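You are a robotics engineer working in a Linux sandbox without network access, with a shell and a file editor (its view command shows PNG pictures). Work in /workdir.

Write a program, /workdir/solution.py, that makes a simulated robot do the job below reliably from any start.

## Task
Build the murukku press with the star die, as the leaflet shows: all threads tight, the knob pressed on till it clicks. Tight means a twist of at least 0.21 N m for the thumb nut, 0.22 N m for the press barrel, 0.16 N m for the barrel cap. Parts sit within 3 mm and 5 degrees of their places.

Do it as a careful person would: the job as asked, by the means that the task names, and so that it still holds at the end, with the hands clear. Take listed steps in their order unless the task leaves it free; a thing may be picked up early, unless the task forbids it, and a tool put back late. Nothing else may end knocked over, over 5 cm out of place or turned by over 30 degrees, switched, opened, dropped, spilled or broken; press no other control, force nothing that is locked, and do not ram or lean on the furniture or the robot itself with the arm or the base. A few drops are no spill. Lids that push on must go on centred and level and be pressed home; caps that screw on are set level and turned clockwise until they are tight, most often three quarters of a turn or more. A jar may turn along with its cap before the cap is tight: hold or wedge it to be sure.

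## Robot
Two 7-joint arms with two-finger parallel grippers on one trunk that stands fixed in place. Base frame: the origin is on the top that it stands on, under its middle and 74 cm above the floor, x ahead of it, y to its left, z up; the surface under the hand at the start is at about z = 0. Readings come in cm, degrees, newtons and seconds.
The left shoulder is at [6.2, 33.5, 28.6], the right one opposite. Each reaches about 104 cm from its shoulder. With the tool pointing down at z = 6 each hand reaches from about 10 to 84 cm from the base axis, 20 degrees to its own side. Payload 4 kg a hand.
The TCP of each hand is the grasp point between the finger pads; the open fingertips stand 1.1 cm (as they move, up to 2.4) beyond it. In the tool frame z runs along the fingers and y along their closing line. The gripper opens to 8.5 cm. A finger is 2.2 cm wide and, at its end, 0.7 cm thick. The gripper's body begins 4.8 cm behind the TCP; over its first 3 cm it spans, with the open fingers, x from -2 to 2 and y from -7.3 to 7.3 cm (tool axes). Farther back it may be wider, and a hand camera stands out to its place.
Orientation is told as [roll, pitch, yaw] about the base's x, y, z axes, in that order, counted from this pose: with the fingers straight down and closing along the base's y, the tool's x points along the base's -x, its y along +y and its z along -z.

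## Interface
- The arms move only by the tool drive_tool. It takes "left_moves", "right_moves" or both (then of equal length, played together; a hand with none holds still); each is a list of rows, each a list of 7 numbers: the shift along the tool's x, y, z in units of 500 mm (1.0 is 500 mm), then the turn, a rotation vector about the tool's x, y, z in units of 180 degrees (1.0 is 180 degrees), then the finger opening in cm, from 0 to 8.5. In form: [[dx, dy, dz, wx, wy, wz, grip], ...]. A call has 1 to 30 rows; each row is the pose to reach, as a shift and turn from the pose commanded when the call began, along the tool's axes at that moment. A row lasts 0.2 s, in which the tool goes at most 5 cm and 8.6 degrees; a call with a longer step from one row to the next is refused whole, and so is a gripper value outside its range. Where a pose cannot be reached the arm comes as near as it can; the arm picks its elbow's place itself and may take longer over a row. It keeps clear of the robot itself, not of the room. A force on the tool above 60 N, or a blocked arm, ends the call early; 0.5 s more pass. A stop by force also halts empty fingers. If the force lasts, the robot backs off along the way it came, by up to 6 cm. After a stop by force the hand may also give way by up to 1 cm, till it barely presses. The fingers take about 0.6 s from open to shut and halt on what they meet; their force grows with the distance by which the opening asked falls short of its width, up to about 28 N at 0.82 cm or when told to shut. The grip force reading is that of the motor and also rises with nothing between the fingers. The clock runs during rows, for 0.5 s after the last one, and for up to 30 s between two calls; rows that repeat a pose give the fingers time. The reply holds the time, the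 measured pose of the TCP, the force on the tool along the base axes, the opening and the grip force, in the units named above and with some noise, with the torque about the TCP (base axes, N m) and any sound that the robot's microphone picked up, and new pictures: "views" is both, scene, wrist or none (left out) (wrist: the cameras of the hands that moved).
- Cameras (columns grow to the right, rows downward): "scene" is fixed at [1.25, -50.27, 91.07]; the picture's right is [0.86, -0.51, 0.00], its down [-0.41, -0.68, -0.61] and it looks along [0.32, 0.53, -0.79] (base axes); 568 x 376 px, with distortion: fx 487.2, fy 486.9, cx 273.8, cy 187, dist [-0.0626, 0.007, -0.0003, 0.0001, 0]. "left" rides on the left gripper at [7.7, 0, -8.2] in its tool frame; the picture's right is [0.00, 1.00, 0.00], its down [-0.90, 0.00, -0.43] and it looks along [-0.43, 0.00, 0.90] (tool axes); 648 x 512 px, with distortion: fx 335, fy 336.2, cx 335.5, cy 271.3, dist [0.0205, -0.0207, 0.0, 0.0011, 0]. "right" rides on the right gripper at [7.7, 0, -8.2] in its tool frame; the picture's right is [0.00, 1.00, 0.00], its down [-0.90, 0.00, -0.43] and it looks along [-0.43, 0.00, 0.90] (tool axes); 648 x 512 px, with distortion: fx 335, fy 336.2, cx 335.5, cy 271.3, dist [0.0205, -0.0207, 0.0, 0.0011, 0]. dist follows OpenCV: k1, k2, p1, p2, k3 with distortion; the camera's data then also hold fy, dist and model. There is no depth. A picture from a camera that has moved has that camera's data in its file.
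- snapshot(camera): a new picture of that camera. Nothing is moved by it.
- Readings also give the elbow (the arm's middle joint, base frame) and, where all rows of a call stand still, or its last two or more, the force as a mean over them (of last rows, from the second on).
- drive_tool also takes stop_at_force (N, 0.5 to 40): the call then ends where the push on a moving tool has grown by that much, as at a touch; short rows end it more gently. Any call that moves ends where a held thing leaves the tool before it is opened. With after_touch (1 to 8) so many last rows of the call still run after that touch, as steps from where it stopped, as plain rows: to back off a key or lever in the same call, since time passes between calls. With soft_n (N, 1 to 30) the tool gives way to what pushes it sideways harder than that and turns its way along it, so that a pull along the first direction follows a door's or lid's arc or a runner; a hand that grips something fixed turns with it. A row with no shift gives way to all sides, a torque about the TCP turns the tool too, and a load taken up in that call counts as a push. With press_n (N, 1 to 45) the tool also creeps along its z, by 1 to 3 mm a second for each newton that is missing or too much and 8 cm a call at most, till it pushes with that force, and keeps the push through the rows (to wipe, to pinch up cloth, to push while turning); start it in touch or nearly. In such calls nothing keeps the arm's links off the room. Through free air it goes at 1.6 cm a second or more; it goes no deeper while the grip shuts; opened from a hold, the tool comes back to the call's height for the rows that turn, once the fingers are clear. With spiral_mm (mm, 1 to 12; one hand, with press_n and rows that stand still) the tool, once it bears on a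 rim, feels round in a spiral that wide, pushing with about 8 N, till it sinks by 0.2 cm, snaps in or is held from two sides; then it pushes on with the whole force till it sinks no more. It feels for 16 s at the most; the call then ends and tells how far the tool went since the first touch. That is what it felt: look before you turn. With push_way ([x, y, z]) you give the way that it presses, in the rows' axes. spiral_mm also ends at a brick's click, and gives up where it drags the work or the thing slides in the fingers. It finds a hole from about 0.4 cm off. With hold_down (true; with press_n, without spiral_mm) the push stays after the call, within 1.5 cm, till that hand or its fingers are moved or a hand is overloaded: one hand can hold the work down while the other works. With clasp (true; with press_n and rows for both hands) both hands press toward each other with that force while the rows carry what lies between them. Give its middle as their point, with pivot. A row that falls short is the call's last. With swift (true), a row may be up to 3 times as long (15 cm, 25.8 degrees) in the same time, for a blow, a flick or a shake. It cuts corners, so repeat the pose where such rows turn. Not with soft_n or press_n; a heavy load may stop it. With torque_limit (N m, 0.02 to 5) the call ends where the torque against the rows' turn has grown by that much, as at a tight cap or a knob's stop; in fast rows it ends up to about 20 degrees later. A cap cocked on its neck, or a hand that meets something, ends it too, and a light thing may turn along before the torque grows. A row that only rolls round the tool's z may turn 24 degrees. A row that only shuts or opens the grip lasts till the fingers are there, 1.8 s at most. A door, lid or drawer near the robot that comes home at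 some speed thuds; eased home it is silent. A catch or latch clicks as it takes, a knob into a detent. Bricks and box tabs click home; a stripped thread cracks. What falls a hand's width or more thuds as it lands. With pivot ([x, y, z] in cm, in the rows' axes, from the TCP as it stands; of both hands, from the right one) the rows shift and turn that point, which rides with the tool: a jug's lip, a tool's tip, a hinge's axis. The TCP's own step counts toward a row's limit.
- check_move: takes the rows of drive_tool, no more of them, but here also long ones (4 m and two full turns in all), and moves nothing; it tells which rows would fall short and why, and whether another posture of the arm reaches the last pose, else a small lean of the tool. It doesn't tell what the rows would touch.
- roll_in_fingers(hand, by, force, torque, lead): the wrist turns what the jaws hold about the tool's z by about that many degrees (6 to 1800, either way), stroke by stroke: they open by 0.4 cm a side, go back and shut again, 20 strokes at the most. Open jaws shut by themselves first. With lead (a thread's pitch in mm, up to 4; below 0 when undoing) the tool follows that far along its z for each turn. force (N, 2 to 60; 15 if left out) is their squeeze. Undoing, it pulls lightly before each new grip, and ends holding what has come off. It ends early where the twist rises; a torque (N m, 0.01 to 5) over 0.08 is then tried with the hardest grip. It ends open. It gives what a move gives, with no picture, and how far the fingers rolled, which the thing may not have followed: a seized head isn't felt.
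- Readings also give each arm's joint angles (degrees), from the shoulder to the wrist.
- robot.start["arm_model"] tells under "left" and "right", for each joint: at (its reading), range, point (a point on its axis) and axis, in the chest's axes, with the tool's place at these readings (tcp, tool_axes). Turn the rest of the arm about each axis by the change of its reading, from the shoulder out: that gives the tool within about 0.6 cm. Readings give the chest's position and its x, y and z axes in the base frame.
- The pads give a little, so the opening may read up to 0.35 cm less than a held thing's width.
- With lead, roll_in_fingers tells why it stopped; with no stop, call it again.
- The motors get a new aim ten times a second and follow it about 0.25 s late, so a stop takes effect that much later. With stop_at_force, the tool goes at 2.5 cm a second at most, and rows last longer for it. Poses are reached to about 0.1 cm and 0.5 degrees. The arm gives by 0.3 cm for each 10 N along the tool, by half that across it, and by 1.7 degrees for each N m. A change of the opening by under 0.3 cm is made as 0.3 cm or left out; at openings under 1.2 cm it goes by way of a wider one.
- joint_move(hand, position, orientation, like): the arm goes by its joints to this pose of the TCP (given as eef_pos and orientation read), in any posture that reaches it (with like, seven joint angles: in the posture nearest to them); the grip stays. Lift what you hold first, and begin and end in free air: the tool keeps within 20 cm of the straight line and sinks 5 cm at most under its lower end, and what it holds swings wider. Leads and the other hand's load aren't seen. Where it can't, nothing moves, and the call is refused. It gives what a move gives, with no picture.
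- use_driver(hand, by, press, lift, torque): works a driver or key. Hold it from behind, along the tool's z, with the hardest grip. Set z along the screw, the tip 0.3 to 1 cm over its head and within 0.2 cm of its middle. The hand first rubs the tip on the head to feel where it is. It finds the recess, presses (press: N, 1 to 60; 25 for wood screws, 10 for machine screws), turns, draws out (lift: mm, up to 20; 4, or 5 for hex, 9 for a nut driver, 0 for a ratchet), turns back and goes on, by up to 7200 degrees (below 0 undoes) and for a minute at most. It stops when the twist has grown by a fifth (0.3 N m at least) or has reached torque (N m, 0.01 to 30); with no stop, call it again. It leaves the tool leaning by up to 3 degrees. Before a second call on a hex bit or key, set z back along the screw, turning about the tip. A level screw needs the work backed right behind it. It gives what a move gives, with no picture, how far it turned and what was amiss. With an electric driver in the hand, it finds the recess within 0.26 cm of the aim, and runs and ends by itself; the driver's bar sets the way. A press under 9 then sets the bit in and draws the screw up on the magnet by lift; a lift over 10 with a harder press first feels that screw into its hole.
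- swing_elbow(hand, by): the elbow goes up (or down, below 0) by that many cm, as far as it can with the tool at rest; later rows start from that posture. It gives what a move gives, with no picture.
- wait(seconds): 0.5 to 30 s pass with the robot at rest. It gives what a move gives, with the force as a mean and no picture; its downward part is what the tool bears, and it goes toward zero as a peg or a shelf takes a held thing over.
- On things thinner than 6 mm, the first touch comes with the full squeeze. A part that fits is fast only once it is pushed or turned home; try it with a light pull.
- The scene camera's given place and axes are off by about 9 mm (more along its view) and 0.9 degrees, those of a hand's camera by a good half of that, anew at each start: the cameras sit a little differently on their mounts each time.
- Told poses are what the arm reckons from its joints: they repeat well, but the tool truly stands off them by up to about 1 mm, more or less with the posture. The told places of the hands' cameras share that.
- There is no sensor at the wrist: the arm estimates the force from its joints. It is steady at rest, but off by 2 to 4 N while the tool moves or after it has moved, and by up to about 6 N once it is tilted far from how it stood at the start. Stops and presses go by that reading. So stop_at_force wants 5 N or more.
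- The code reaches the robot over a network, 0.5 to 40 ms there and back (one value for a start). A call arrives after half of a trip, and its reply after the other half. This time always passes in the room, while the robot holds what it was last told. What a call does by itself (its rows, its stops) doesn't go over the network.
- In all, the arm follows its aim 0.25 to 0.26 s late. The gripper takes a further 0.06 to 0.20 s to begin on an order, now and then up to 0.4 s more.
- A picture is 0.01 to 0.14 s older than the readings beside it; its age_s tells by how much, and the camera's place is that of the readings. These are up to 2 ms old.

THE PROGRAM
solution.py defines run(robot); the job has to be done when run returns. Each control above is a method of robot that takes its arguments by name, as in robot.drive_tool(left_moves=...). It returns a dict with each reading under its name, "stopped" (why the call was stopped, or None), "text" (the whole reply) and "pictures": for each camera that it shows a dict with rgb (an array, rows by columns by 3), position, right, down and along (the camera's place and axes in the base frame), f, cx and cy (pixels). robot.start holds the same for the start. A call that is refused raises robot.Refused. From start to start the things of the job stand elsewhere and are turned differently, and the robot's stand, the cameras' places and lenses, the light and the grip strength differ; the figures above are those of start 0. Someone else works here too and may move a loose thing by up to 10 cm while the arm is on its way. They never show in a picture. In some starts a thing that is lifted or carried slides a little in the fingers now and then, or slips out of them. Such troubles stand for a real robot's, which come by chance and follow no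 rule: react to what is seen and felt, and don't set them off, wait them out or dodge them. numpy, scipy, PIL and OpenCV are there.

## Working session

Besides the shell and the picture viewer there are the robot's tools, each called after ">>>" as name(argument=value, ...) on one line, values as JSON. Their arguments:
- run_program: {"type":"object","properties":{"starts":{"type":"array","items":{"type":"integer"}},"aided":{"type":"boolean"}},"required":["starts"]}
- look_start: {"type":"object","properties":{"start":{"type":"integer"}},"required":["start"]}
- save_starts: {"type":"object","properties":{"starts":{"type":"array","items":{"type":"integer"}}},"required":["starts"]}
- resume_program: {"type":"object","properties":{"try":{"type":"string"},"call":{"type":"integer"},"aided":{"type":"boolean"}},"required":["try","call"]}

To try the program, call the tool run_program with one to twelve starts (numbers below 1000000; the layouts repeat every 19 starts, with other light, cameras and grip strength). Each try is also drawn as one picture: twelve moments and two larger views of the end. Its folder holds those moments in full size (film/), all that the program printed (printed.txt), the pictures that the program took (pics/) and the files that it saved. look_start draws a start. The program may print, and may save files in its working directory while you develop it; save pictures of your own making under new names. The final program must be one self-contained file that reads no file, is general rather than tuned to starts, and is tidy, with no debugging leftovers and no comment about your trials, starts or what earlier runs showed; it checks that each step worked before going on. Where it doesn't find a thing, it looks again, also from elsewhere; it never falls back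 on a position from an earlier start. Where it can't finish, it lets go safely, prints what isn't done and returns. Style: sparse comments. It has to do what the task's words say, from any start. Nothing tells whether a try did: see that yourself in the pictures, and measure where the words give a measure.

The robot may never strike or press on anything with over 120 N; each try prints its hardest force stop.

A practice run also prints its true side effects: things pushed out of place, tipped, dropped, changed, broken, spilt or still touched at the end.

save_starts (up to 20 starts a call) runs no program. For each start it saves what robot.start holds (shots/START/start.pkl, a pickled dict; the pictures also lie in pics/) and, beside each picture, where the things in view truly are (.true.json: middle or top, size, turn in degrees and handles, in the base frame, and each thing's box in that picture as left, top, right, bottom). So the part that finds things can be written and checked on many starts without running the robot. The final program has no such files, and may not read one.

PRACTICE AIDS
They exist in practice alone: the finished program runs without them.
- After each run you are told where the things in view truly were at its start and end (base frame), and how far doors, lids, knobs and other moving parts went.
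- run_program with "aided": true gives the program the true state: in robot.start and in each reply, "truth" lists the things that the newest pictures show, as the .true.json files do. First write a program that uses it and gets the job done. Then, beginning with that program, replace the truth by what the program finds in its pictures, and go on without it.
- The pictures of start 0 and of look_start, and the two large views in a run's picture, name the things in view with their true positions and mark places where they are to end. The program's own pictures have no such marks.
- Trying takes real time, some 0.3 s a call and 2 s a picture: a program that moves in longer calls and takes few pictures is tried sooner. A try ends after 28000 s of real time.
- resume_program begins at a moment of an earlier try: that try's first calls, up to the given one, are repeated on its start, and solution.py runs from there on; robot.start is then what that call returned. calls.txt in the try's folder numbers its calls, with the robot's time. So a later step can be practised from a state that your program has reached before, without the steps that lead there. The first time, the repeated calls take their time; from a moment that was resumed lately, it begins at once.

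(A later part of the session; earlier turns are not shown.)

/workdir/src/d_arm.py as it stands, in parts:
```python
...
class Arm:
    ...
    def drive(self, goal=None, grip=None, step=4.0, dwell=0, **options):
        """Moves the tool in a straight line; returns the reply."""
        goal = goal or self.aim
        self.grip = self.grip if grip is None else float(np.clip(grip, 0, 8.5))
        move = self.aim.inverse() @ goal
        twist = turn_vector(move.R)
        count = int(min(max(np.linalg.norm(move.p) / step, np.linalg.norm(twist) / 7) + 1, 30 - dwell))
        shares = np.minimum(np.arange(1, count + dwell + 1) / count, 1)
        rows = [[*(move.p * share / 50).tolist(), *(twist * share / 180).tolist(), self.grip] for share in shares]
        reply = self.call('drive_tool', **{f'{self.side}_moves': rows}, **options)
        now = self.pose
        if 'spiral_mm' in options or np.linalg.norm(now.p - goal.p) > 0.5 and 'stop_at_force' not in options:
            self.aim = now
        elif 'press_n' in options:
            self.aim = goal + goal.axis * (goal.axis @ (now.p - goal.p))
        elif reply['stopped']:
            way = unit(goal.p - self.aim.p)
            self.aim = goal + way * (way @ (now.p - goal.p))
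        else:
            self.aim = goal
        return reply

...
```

```bash
cd /workdir; sed -n '/===== barrel/,$p' runs/011_start7/log.txt | cut -c1-235 | sed 's/stop_at_force/saf/'
```

```text
===== barrel
  t188.8 r411 l joint  [ 30.94 -15.09  11.74] [   0.     0.1 -102.3] F [-0.1  0.2 -0.2] g 8.53 [  64   42    2   82   -2   57 -139]  
look 21 fetch [([31.0, -15.1, 2.4], 90)]
still_there True [ 30.98 -15.16   2.39] 90 0.68
  t191.2 r417 l drive  [ 31.01 -15.17   9.76] [   0.     0.1 -102.3] F [ 0.2  0.5 -0.8] g 5.85 [  64   43    2   83   -2   54 -138]  
  t194.5 r425 l drive {'saf': 10} [ 30.96 -15.16   3.76] [   0.     0.1 -102.3] F [ 0.1  0.9 -0.3] g 5.85 [  63   48    1   85   -1   46 -139]  
look 22 pick [([31.0, -15.1, 2.4], 90)]
still_there False None None None
  t197.8 r434 l drive  [ 31.01 -15.17  11.8 ] [   0.     0.  -102.4] F [-0.9  0.4 -0.4] g 5.85 [  64   42    2   82   -2   57 -139]  
  t198.8 r435 l drive  [ 31.01 -15.18  11.79] [   0.     0.  -102.3] F [-1.2  0.5 -0.2] g 8.53 [  64   42    2   82   -2   57 -139]  
  t200.9 r440 l joint  [ 30.99 -15.16  29.05] [  0.1   0.  -90. ] F [ 0.2 -0.3 -0.6] g 8.53 [  63   33    2   64   -1   83 -152]  
look 23 peer [([31.0, -15.1, 2.4], 90)]
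  t207.2 r455 l joint  [ 30.96 -15.15  29.03] [  -0.2   -0.1 -179.8] F [-0.1  1.6 -1.5] g 8.53 [ 62  33  -1  64   1  83 -63]  
look 24 peer [([31.0, -15.1, 2.4], 90)]
  t213.6 r468 l joint  [ 30.95 -15.17  29.03] [-0.2  0.  90.2] F [-0.2  1.  -0.4] g 8.53 [62 33 -2 64  1 83 26]  
look 25 peer [([31.0, -15.1, 2.4], 90)]
seek True [ 30.96 -15.1    2.41] 90 0.79
  t226.6 r498 l joint  [ 28.61 -14.62  11.45] [-14.9  -0.2  77.7] F [-0.1  1.4  0. ] g 8.53 [70 37 -3 95 22 43 14]  
look 26 fetch [([31.0, -15.1, 2.4], 90)]
still_there True [ 30.94 -15.04   2.41] 90 0.7
  t229.1 r503 l drive  [ 29.1  -14.65   9.59] [-14.8  -0.2  77.7] F [-1.2  1.4 -0.1] g 6.84 [70 38 -3 96 23 40 14]  
  t232.0 r509 l drive {'saf': 10} [ 30.63 -14.99   3.76] [-14.9  -0.2  77.8] F [-1.3  1.7 -0.5] g 6.84 [69 45 -1 96 25 33 12]  
look 27 pick [([31.0, -15.1, 2.4], 90)]
still_there True [ 30.95 -15.     2.41] 90 0.6
  t235.2 r519 l drive  [ 30.62 -14.96   3.78] [-14.9  -0.2  77.8] F [-1.2  2.  -0.4] g 4.76 [69 45 -1 96 25 33 12]  
  t236.4 r522 l drive  [ 30.58 -14.93   7.27] [-14.8  -0.2  77.8] F [-1.4  1.5 -3. ] g 4.76 [68 42 -2 95 24 38 14]  
  t239.4 r531 l joint  [ 30.59 -14.89  21.09] [-14.8  -0.2  77.7] F [-0.9  1.2 -4.2] g 4.76 [67 30 -5 86 18 57 22]  
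  t247.1 r556 l joint  [44.02 12.98  9.94] [-0.1 45.1 90.1] F [ 0.4  0.3 -3.2] g 4.76 [ -5  39  -3 120 -67  48 151]  
  t251.6 r570 r joint  [44.1   5.4  15.63] [ -44.9   -0.3 -179.8] F [-0.5 -1.3 -0.6] g 8.53 [ 26  34   4 111 -76  45  39]  
look 28 hand_over [([44.0, 11.9, 9.0], 45)]
hold barrel [ 0.06  0.03 -0.06] [0.  0.4 0.2] 0.76
  t254.1 r578 r drive  [43.97  6.11 15.04] [ -44.3    0.1 -179.8] F [-1.  -0.7  0.5] g 6.03 [ 27  35   4 111 -77  43  39]  
  t257.6 r589 r drive {'saf': 10} [43.91 11.1   9.98] [ -44.3    0.1 -179.7] F [ 0.5 -2.4  1.3] g 6.01 [ 31  43   0 108 -86  37  45]  
  t259.2 r595 r drive  [43.99 10.98 10.01] [ -44.3    0.1 -179.9] F [ 2.  -2.6 -0.7] g 4.76 [ 30  43   0 108 -86  37  45]  
  t260.3 r598 l drive  [44.04 12.96 10.04] [-0.2 45.1 89.9] F [ 0.4  0.5 -0.5] g 6.08 [ -5  39  -3 119 -67  48 151]  
  t262.1 r601 l drive  [44.01 18.63 15.69] [-0.2 45.1 90. ] F [ 1.2  0.  -0.6] g 6.08 [-10  32   2 117 -56  59 144]  
  t263.2 r603 l drive  [44.01 18.62 15.68] [-0.2 45.1 90. ] F [ 1.2  0.3 -0.6] g 8.48 [-10  32   2 117 -56  59 144]  
  t271.8 r630 l joint  [21.49 59.82 48.02] [   0.2    0.  -120. ] F [ 0.1  0.6 -0.6] g 8.48 [-51   1  10  74   0 105   1]  
  t277.5 r649 r joint  [ 38.97 -10.01  20.95] [ -0.2   0.3 -75. ] F [ 0.  -0.5 -3.3] g 4.76 [ 36  19   2 103  -1  58  71]  
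  t278.7 r652 r joint  [38.9  -9.98 15.9 ] [ -0.2   0.3 -75. ] F [ 1.  -0.3 -2.6] g 4.76 [ 35  23   1 108  -1  49  71]  
look 29 lower [([39.0, -10.1, 14.5], 1)]
hold barrel [-0.08 -0.01  0.15] [ 0.4  0.7 -0.1] 0.61
  t280.8 r659 r drive  [38.95 -9.88 14.32] [  0.5  -0.1 -75. ] F [-1.7 -0.8 -1.8] g 4.76 [ 36  24   1 110   0  46  70]  
  t283.2 r668 r drive {'saf': 7} [38.97 -9.91 13.35] [  0.4  -0.1 -75. ] F [-0.5 -1.7 -1.7] g 4.76 [ 36  25   1 110   0  44  70]  
lower base moved [0.02 0.   0.  ] bottom [38.99 -9.99  8.06] seat [38.97 -9.98  8.2 ]
  t284.1 r670 r drive  [38.98 -9.89 13.28] [  0.4  -0.1 -75. ] F [ 0.9 -1.4 -0.5] g 5.72 [ 36  25   1 110   0  44  70]  
  t284.8 r672 r drive  [38.97 -9.99 13.  ] [  0.    0.2 -75. ] F [ 0.  -2.8 -0.1] g 5.72 [ 35  26   1 110  -1  44  71]  
  t335.0 r859 r roll_ {'by': 720, 'torque': 0.33, 'lead': 2.0} [39.   -9.97 12.57] [  0.5   0.3 104.5] F [-0.2  0.3 -0.7] g 7.12 [ 57  28  31 110 -19  47 -91]  {'fingers rolled': 720.0, 'strokes': 5}
  t335.9 r861 r drive  [ 38.93 -10.    13.  ] [ -0.1   0.1 104.6] F [-0.3 -0.1  1.3] g 7.12 [ 57  28  31 111 -19  46 -91]  
  t377.3 r1032 r roll_ {'by': 720, 'torque': 0.33, 'lead': 2.0} [38.95 -9.95 12.72] [ -0.1   0.1 151.9] F [-1.7 -2.1 -1.4] g 7.15 [ 50  27  21 111 -13  45 -50] the twist at the wrist rose to the torque asked for {'fingers rolled': 355.
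  t378.1 r1034 r drive  [38.95 -9.93 13.03] [ -0.1   0.1 151.9] F [ 0.  -0.9 -1.7] g 7.15 [ 50  26  21 111 -13  45 -50]  
  t390.1 r1075 r roll_ {'by': 720, 'torque': 0.33, 'lead': 2.0} [38.92 -9.94 12.92] [ -0.2   0.  141.4] F [ 0.5 -1.1 -2.1] g 7.15 [ 52  27  23 111 -14  45 -59] the twist at the wrist rose to the torque asked for {'fingers rolled': 2.0,
  t391.8 r1078 r drive  [38.91 -9.95 21.26] [ -0.2   0.  141.4] F [ 0.5  0.2 -2.4] g 7.15 [ 54  19  25 104  -9  59 -64]  
  t392.7 r1080 r drive  [38.92 -9.94 21.27] [ -0.2   0.  141.4] F [ 0.6  0.2 -2.4] g 8.53 [ 54  19  25 104  -9  59 -64]  
look 30 confirm [([39.0, -10.0, 11.4], 0)]
confirm barrel [ 39.09 -10.15   7.57] 1.7 0.64
===== plunger
  t397.4 r1088 r joint  [ 35.26 -32.08  18.73] [ -0.1  -0.1 123.7] F [-1.2  0.1 -0.4] g 8.53 [  2   8   0 124   0  49 -58]  
look 31 fetch [([35.4, -32.1, 6.1], 0)]
still_there True [ 35.35 -32.02   6.1 ] 0 0.81
  t399.8 r1094 r drive  [ 35.34 -32.05  16.73] [  0.   -0.1 123.7] F [-1.1  1.5  0.9] g 3.25 [  2  10   0 125   0  45 -58]  
  t402.9 r1100 r drive {'saf': 10} [ 35.33 -32.02  10.69] [  0.1  -0.1 123.7] F [ 0.1 -0.3 -0.3] g 3.25 [  2  18   0 131   0  31 -57]  
look 32 pick [([35.4, -32.1, 6.1], 0)]
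still_there True [ 35.35 -32.     6.1 ] 0 0.86
  t405.2 r1107 r drive  [ 35.37 -32.02  10.72] [  0.   -0.1 123.7] F [ 0.  -0.3 -0.1] g 1.2 [  2  18   0 131   0  31 -57]  
  t406.3 r1110 r drive  [ 35.36 -32.    14.21] [ -0.1  -0.1 123.7] F [ 1.1 -0.6 -2.4] g 0.81 [  2  13   1 128   0  39 -58]  
  t408.0 r1116 r joint  [ 36.25 -31.97  19.9 ] [ -0.4   0.2 123.7] F [-1.6 -1.8  0.1] g 0.0 [  2   7   1 121   0  51 -58] stopped (right hand): the held thing left the tool; the commanded pose is now the measured one 
PRINT plunger: stopped (right hand): the held thing left the tool; the commanded pose is now the measured one
  t409.0 r1117 r drive  [ 36.22 -31.97  19.78] [ -0.3   0.1 123.7] F [-1.6 -0.8 -0.2] g 2.21 [  2   8   1 121   0  51 -58]  
  t410.7 r1120 r drive  [ 36.11 -31.99  27.81] [ -0.4   0.1 123.7] F [ 0.6 -1.  -1.5] g 2.21 [  2   1   1 111   0  67 -58]  
  t412.0 r1122 r drive  [ 36.12 -31.99  27.78] [ -0.3   0.1 123.7] F [ 0.7 -1.1 -1.5] g 8.53 [  2   1   1 111   0  67 -58]  
===== plunger
  t413.4 r1124 r joint  [ 36.26 -32.01  31.  ] [ -0.1  -0.2 134.9] F [ 0.5 -0.5 -1.6] g 8.53 [  2   0   1 106   0  74 -46]  
look 33 peer [([36.3, -32.1, 6.1], 0)]
  t419.7 r1138 r joint  [ 36.26 -31.98  30.99] [   0.2    0.1 -135.3] F [-1.8 -1.3 -1.4] g 8.53 [  2   0   0 106   0  74  43]  
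look 34 peer [([36.3, -32.1, 6.1], 0)]
  t426.1 r1149 r joint  [ 36.24 -31.94  31.02] [  0.1   0.  -45.2] F [ 0.2  1.1 -0.4] g 8.53 [  2   0   0 106   0  74 133]  
look 35 peer [([36.3, -32.1, 6.1], 0)]
seek True [ 36.25 -32.09   6.1 ] 0 0.83
  t433.3 r1164 r joint  [ 36.22 -32.12  18.71] [  0.    0.2 -75.1] F [-0.5  0.1  0.1] g 8.53 [  3   9   2 122  -1  49 104]  
look 36 fetch [([36.3, -32.1, 6.1], 0)]
still_there True [ 36.3  -32.12   6.1 ] 0 0.78
  t435.7 r1170 r drive  [ 36.3  -32.11  16.65] [  0.    0.2 -75.1] F [ 0.6  0.1 -0.4] g 3.25 [  2  11   1 124  -1  45 104]  
  t438.8 r1176 r drive {'saf': 10} [ 36.27 -32.14  10.68] [  0.    0.2 -75.1] F [ 0.  -1.1  1.6] g 3.25 [  2  19   1 129  -1  32 105]  
look 37 pick [([36.3, -32.1, 6.1], 0)]
still_there True [ 36.3  -32.13   6.1 ] 0 0.78
  t441.1 r1182 r drive  [ 36.3  -32.1   10.72] [  0.    0.2 -75.1] F [ 0.3 -1.3  1.3] g 1.2 [  2  19   1 129  -1  32 105]  
  t442.2 r1186 r drive  [ 36.27 -32.09  14.27] [  0.1   0.2 -75.1] F [-0.5 -0.9 -3. ] g 1.2 [  2  14   1 126  -1  40 104]  
  t444.6 r1192 r joint  [ 36.27 -32.07  28.33] [  0.1   0.2 -75. ] F [-0.5 -0.2 -2. ] g 1.2 [  1   1   0 110   0  69 104]  
  t446.7 r1198 r joint  [38.94 -9.92 28.27] [  0.    0.  -44.7] F [ 0.6 -1.  -2.2] g 1.2 [ 32  14  -4  94   1  71 100]  
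look 38 lower [([39.0, -10.0, 23.7], 0)]
hold plunger [-0.1  -0.02 -0.06] [-0.1  0.8 -0. ] 0.83
  t448.9 r1205 r drive  [38.86 -9.8  26.53] [ -0.2  -0.6 -44.7] F [ 0.  -1.5 -1.4] g 1.2 [33 15 -4 96  2 68 98]  
  t455.7 r1226 r drive {'saf': 7} [38.86 -9.76 18.32] [ -0.2  -0.6 -44.7] F [1.  0.1 0.3] g 1.2 [ 34  21  -2 105   2  54  98] stopped in row 30 (right hand): the force on the tool changed by as much as was asked; the commande
lower base moved [-0.02  0.08  0.  ] bottom [38.94 -9.9   7.66] seat [38.92 -9.9   7.6 ]
  t456.6 r1229 r drive  [38.85 -9.76 18.31] [ -0.2  -0.6 -44.7] F [1.1 0.3 0. ] g 2.39 [ 34  21  -2 105   2  54  98]  
  t458.2 r1232 r drive  [38.77 -9.72 25.31] [ -0.1  -0.6 -44.7] F [ 1.2 -1.4 -1.2] g 2.39 [33 16 -3 98  2 66 98]  
  t459.5 r1235 r drive  [38.77 -9.71 25.28] [ -0.2  -0.6 -44.7] F [ 1.2 -1.5 -1.4] g 8.53 [33 16 -3 98  2 66 98]  
look 39 confirm [([39.0, -10.0, 13.7], 0)]
confirm plunger [38.89 -9.87  7.69] 0.1 0.8
===== cap
  t464.6 r1248 r joint  [41.53  6.94 25.29] [ -0.1   0.  -50.7] F [-0.3 -2.1 -1.6] g 8.53 [47 33 -2 71  1 76 80]  
  t466.4 r1252 r joint  [41.59  6.88 10.16] [ -0.1   0.  -50.7] F [ 1.2 -0.3 -0.1] g 8.53 [47 42 -2 84  1 54 80]  
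look 40 fetch [([41.7, 6.8, 1.1], 0)]
still_there True [41.6   6.86  1.11] 0 0.86
  t468.8 r1259 r drive  [41.58  6.9   8.16] [ -0.1   0.  -50.7] F [ 2.1  0.  -0.7] g 7.72 [47 44 -2 85  2 51 80]  
  t471.7 r1265 r drive {'saf': 10} [41.65  6.87  2.12] [ -0.1   0.  -50.7] F [ 0.3 -0.1  0.1] g 7.72 [47 50 -2 87  2 44 80]  
look 41 pick [([41.7, 6.8, 1.1], 0)]
still_there True [41.65  6.84  1.12] 0 0.72
  t474.5 r1273 r drive  [41.63  6.86  2.18] [ -0.1   0.  -50.7] F [ 0.3  0.1 -0.3] g 5.67 [47 50 -2 87  2 44 80]  
  t475.7 r1277 r drive  [41.63  6.85  5.76] [ -0.2   0.  -50.7] F [ 0.2 -0.3 -2.4] g 5.67 [47 46 -2 86  2 48 79]  
  t478.5 r1286 r joint  [41.61  6.79 24.5 ] [ -0.1   0.  -50.7] F [-0.1  1.1 -5.2] g 5.67 [45 34 -5 72  3 75 79]  
  t480.5 r1295 r joint  [ 38.91 -10.    24.45] [  0.1  -0.1 -74.8] F [-1.4  0.2 -2.7] g 5.67 [35 16  0 99  0 64 70]  
look 42 lower [([38.9, -10.0, 23.4], 0)]
hold cap [-0.02 -0.02  0.02] [ 0.2 -0.9  0.1] 0.68
  t482.6 r1303 r drive  [38.97 -9.94 22.67] [  0.2   1.  -74.7] F [-0.1 -0.9 -2. ] g 5.67 [ 34  17   0 102  -1  61  72]  
  t489.1 r1329 r drive {'saf': 7} [38.96 -9.94 16.88] [  0.    1.  -74.7] F [-0.1 -0.8  2. ] g 5.67 [ 34  22  -1 107  -1  51  72]  
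lower base moved [0.01 0.06 0.  ] bottom [38.94 -9.96 14.7 ] seat [38.96 -9.92 14.8 ]
  t490.4 r1335 r drive  [38.95 -9.94 16.88] [  0.1   1.  -74.7] F [-0.1 -0.3 -0.6] g 6.63 [ 34  22  -1 107  -1  50  72]  
  t491.2 r1337 r drive  [38.96 -9.88 16.48] [  0.   -0.1 -74.7] F [-0.3 -0.9 -0.2] g 6.63 [ 35  22   0 107   0  50  70]  
  t541.4 r1622 r roll_ {'by': 720, 'torque': 0.25, 'lead': 2.0} [38.95 -9.96 16.04] [  0.4   0.3 105.3] F [-0.4 -0.5 -0.6] g 7.12 [ 60  25  34 108 -17  52 -92]  {'fingers rolled': 720.0, 'strokes': 5}
  t542.1 r1624 r drive  [38.93 -9.93 16.52] [  0.1  -0.1 105.3] F [-0.4 -2.4 -1.1] g 7.12 [ 60  24  34 108 -17  53 -92]  
  t582.9 r1804 r roll_ {'by': 720, 'torque': 0.25, 'lead': 2.0} [38.91 -9.96 16.12] [ -0.5   0.1 165.1] F [-1.2 -0.2 -0.3] g 7.12 [ 52  23  23 109 -12  50 -38] the twist at the wrist rose to the torque asked for {'fingers rolled': 355.
  t583.6 r1807 r drive  [39.02 -9.88 16.46] [  0.    0.1 165.1] F [ 1.  -0.1 -0.4] g 7.12 [ 52  23  23 108 -11  51 -38]  
  t595.5 r1864 r roll_ {'by': 720, 'torque': 0.25, 'lead': 2.0} [39.   -9.97 16.41] [  0.    0.1 157.2] F [ 0.3 -2.6 -1.1] g 7.15 [ 53  23  25 108 -12  51 -45] the twist at the wrist rose to the torque asked for {'fingers rolled': 1.0,
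  t597.2 r1868 r drive  [38.99 -9.93 25.32] [  0.    0.1 157.2] F [ 0.7 -0.4 -0.3] g 7.15 [ 55  16  26  99  -8  66 -50]  
  t598.4 r1870 r drive  [39.   -9.93 25.32] [ -0.1   0.1 157.2] F [ 0.3 -0.3 -0.1] g 8.53 [ 55  16  26  99  -8  66 -50]  
look 43 confirm [([39.0, -10.0, 15.2], 0)]
confirm cap [38.93 -9.93 14.1 ] 0.6 0.71
===== knob
  t603.3 r1880 r joint  [ 33.3  -24.1   25.28] [ -0.1   0.  118.2] F [ 0.9 -0.6 -1.8] g 8.53 [ 18   1   0 116   0  62 -80]  
  t605.4 r1884 r joint  [ 33.32 -24.09  11.93] [  0.    0.  118.2] F [-0.2  0.  -0.9] g 8.53 [ 18  16   0 131   0  34 -79]  
look 44 fetch [([33.4, -24.1, 2.0], 0)]
still_there True [ 33.35 -24.05   2.  ] 0 0.63
  t608.0 r1891 r drive  [ 33.27 -24.04  10.  ] [  0.    0.  118.2] F [ 0.1  0.1 -0.1] g 6.24 [ 18  19   0 132   0  29 -79]  
  t611.2 r1898 r drive {'saf': 10} [ 33.32 -24.05   3.98] [  0.    0.  118.2] F [ 0.  -2.2  0.6] g 6.24 [ 18  29   0 136  -1  15 -79]  
look 45 pick [([28.6, -15.4, 2.0], 0)]
still_there False None None None
  t614.2 r1905 r drive  [ 33.33 -24.06  11.97] [ -0.1   0.  118.2] F [-0.5  0.2 -2.3] g 6.24 [ 19  16   2 131  -1  34 -79]  
  t615.1 r1908 r drive  [ 33.31 -24.06  11.98] [  0.    0.  118.2] F [ 0.3 -0.1 -2.2] g 8.53 [ 19  16   2 131  -1  34 -79]  
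  t617.7 r1913 r joint  [ 33.35 -24.05  29.02] [  0.1   0.  134.9] F [-1.5 -1.5 -0.3] g 8.53 [ 17  -1   0 111   0  70 -63]  
look 46 peer [([28.6, -15.4, 2.0], 0)]
  t624.1 r1925 r joint  [ 33.32 -24.07  29.03] [-0.1 -0.2 45. ] F [-1.2 -0.3 -1.1] g 8.53 [  16   -1   -2  111    0   70 -153]  
look 47 peer [([28.6, -15.4, 2.0], 0)]
  t635.0 r1948 r joint  [ 33.32 -24.07  28.99] [   0.2    0.  -135.3] F [-0.1 -1.4 -1.9] g 8.53 [ 17  -1  -1 111   0  70  27]  
look 48 peer [([28.6, -15.4, 2.0], 0)]
seek True [ 28.53 -15.32   1.99] 0 0.71
  t647.7 r1982 r joint  [ 28.44 -15.35  11.93] [  -0.1    0.  -104.9] F [0.9 0.2 1.5] g 8.53 [ 37  16   0 131   0  34  37]  
look 49 fetch [([28.6, -15.4, 2.0], 0)]
still_there True [ 28.54 -15.33   1.99] 0 0.61
  t650.4 r1989 r drive  [ 28.52 -15.33  10.  ] [  -0.1    0.1 -105. ] F [-0.9 -0.6  1. ] g 6.24 [ 37  19  -1 132   0  29  37]  
  t653.3 r1996 r drive {'saf': 10} [ 28.51 -15.38   4.01] [  -0.2    0.  -105. ] F [ 0.4 -0.4 -0.4] g 6.24 [ 37  29  -1 136   1  15  37]  
look 50 pick [([28.6, -15.4, 2.0], 0)]
still_there True [ 28.54 -15.38   1.99] 0 0.66
  t655.9 r2003 r drive  [ 28.56 -15.35   3.98] [  -0.1    0.1 -105. ] F [ 1.3 -0.5 -1. ] g 4.16 [ 37  29  -1 136   1  15  37]  
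  t657.0 r2006 r drive  [ 28.53 -15.35   7.53] [  -0.1    0.1 -105. ] F [-0.7 -0.3 -2.8] g 4.16 [ 37  23  -1 134   1  23  37]  
  t660.0 r2013 r joint  [ 28.57 -15.33  26.34] [  -0.1    0.1 -105. ] F [ 1.1 -0.3 -0.9] g 4.16 [ 35   0  -3 115   0  65  37]  
  t662.1 r2019 r joint  [38.96 -9.98 26.27] [   0.1    0.2 -134.8] F [ 0.6 -1.4  0.6] g 4.16 [36 15  1 97  0 68 11]  
look 51 lower [([39.0, -10.0, 24.3], 0)]
hold knob [ 0.03 -0.02 -0.07] [ 0.  -0.5  0. ] 0.56
  t664.2 r2026 r drive  [ 38.95 -10.    24.42] [  -0.1    0.5 -134.7] F [-0.4 -0.1 -0.6] g 4.16 [ 35  16   1 100   0  64  11]  
  t668.9 r2045 r drive {'saf': 7} [38.98 -9.99 22.5 ] [  -0.1    0.5 -134.7] F [-0.2 -1.   1.9] g 4.16 [ 35  17   1 102   0  60  11] stopped in row 21 (right hand): the force on the tool changed by as much as was asked; the c
lower base moved [-0.02 -0.    0.  ] bottom [38.97 -9.97 18.59] seat [38.92 -9.98 19.2 ]
  t669.6 r2049 r drive  [38.98 -9.99 22.5 ] [  -0.1    0.5 -134.7] F [-0.2 -0.9  1.8] g 4.16 [ 35  17   1 102   0  60  11]  
  t672.8 r2069 r drive {'press_n': 20} [39.1  -9.91 22.35] [  -0.1    1.  -134.7] F [-2.7 -3.8 18.4] g 4.11 [ 35  17   1 102  -1  60  11]  {'heard': 'snap'}
  t675.9 r2089 r drive {'press_n': 32} [39.21 -9.77 20.72] [   0.     1.4 -134.8] F [-3.4 -3.  27.3] g 4.08 [ 35  18   0 104   0  56  11]  
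  t679.0 r2109 r drive {'press_n': 45} [39.35 -9.78 18.48] [   0.     2.  -134.7] F [-3.7 -5.4 45.9] g 4.16 [ 34  20   0 107  -1  52  11]  
  t679.7 r2114 r drive  [39.34 -9.77 18.48] [   0.     2.  -134.7] F [-3.1 -5.1 43.8] g 4.16 [ 34  20   0 107  -1  52  11]  
press_home False
  t681.6 r2123 r drive  [39.32 -9.79 18.48] [   0.     2.  -134.7] F [-0.4 -1.1 -0.3] g 5.41 [ 34  20   0 107   0  52  11]  
  t683.5 r2127 r drive  [ 38.91 -10.07  26.46] [   0.     0.5 -134.7] F [ 0.6  1.5 -1.1] g 5.41 [34 15  0 97  0 67 11]  
  t684.6 r2129 r drive  [ 38.91 -10.06  26.43] [   0.     0.5 -134.7] F [ 0.7  1.5 -1. ] g 8.48 [34 15  0 97  0 67 11]  
look 52 confirm [([39.0, -10.0, 20.4], 0)]
confirm knob [38.99 -9.89 18.42] 1.4 0.56
PRINT The press is built.
  t690.7 r2141 r joint  [ 21.45 -59.84  48.02] [ -0.1   0.1 120.2] F [ 1.6 -0.5 -0.4] g 8.48 [-50   0  11  74   0 105   1]  
```

```bash
cd /workdir; tail -8 runs/011_start0/log.txt | cut -c1-200; tail -4 runs/011_start0/calls.txt | cut -c1-400; echo; sed -n '/===== barrel/,/PRINT/p' runs/011_start3/log.txt | head -14| cut -c1-200; grep -n -i 'refus\|no way' runs/011_start3/calls.txt | head -3 | cut -c1-400
```

```text
  t65.4 r106 r joint  [ 38.95 -10.06  20.97] [ -0.1   0.  -55.4] F [ 0.1  1.8 -0.3] g 8.51 [ 36  19   1 103   0  58  90]  
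look 7 survey []
  t71.8 r120 r joint  [ 38.96 -10.02  21.  ] [  -0.2    0.  -145. ] F [1.  0.8 0.5] g 8.51 [ 35  19   1 103  -1  58   1]  
look 8 survey []
  t78.2 r132 r joint  [ 38.96 -10.04  21.05] [ -0.2  -0.1 125.1] F [ 0.2 -1.4 -0.6] g 8.51 [ 36  18   2 103  -1  58 -89]  
look 9 survey []
  t84.5 r145 r joint  [ 21.49 -59.85  48.04] [  0.    0.2 119.9] F [ 0.2  0.9 -0.5] g 8.51 [-45   0  16  74   0 105   0]  
PRINT Stopped: it found no way there; nothing moved. Not fitted: yoke, thumb nut, thumb nut, star die, barrel, plunger, cap, knob.
28 78.2 s joint_move
29 79.2 s wait
30 79.2 s snapshot
31 84.5 s joint_move

===== barrel
  t171.8 r369 r joint  [ 40.99 -27.5   11.86] [  -0.1   -0.1 -152. ] F [-1.   0.5 -0.1] g 8.48 [  8  22  -1 119   0  38  19]  
look 21 fetch [([41.0, -27.6, 2.4], 90)]
still_there True [ 40.99 -27.57   2.42] 90 0.77
  t174.2 r376 r drive  [ 40.96 -27.54   9.82] [  -0.1   -0.2 -152. ] F [ 0.7 -0.2  0.5] g 6.88 [  8  25  -1 121   0  35  19]  
  t177.1 r381 r drive {'stop_at_force': 10} [ 40.96 -27.57   3.78] [  -0.1   -0.2 -152. ] F [ 1.2  0.6 -0.1] g 6.88 [  8  34  -1 124   1  23  19]  
look 22 pick [([41.0, -27.6, 2.4], 90)]
still_there True [ 40.94 -27.61   2.42] 90 0.61
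  t180.3 r390 r drive  [ 40.97 -27.6    3.81] [   0.    -0.2 -152. ] F [1.1 1.  0.4] g 4.76 [  8  33   0 124   1  23  19]  
  t181.5 r394 r drive  [ 40.95 -27.56   7.34] [   0.1   -0.2 -152. ] F [ 0.8  0.3 -3.9] g 4.76 [  8  28  -1 122   1  30  18]  
  t184.2 r402 r joint  [ 40.93 -27.54  21.03] [   0.    -0.2 -152.1] F [ 0.8 -0.3 -4.1] g 4.76 [  8  13  -1 111   0  56  19]  
PRINT barrel: it found no way there; nothing moved
===== barrel
  t198.3 r438 r joint  [ 39.99 -28.01  11.79] [   0.1    0.  -152. ] F [1.3 0.2 0.1] g 8.52 [  7  21  -2 121   1  37  19]  
```

```bash
cd /workdir && ls && wc -l src/*.py && cat dev/build.sh
```

```text
dev
my
pics
runs
shots
solution.py
src
src_v1
start0
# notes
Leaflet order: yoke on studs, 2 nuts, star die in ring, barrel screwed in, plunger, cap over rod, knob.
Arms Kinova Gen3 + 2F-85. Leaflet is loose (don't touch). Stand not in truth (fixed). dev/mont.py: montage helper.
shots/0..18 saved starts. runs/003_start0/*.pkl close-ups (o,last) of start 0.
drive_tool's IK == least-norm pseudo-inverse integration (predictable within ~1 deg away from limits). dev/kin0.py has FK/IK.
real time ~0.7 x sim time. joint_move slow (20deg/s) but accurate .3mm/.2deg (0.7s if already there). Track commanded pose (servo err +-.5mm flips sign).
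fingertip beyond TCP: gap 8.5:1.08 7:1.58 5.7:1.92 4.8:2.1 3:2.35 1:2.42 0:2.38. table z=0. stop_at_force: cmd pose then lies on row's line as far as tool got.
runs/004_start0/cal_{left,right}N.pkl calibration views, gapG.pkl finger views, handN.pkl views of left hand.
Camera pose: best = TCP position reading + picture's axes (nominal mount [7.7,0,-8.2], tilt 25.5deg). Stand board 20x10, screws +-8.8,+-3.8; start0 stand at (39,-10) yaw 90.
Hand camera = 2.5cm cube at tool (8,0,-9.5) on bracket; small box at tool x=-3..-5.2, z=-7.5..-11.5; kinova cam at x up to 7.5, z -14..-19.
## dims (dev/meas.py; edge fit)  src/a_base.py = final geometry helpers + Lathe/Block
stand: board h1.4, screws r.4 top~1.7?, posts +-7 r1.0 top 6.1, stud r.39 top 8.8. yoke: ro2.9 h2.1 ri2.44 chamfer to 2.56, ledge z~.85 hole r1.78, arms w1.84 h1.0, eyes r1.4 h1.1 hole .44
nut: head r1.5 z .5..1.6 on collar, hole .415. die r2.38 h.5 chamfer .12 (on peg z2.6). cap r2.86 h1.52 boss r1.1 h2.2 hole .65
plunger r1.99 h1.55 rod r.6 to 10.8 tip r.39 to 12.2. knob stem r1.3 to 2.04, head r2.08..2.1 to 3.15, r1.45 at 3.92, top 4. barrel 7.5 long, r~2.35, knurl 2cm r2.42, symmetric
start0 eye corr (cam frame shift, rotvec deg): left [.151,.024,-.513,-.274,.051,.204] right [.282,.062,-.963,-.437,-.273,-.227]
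## mechanics (dev/script0.py = scripted test helper; run 005)
post top 6.2; yoke on posts: bottom 6.2. nut slides down to bottom z=8.05, then lead 1.25mm to 7.3 (6 turns). roll_in_fingers: 180deg strokes, 14deg/s net, orientation drifts 1deg/2turns.
spiral reply: stopped='...it sank and bears again, or is held from two sides; the commanded pose is now the measured one'
  176 src/a_base.py
  148 src/b_parts.py
  247 src/c_vision.py
  176 src/d_arm.py
  129 src/e_room.py
  615 src/f_job.py
 1491 total
cd /workdir; cat src/[a-f]_*.py > /tmp/w/final.py
if [ "$1" = final ]; then cp /tmp/w/final.py solution.py; else cat /tmp/w/final.py dev/wrap.py $1 > solution.py; fi
```

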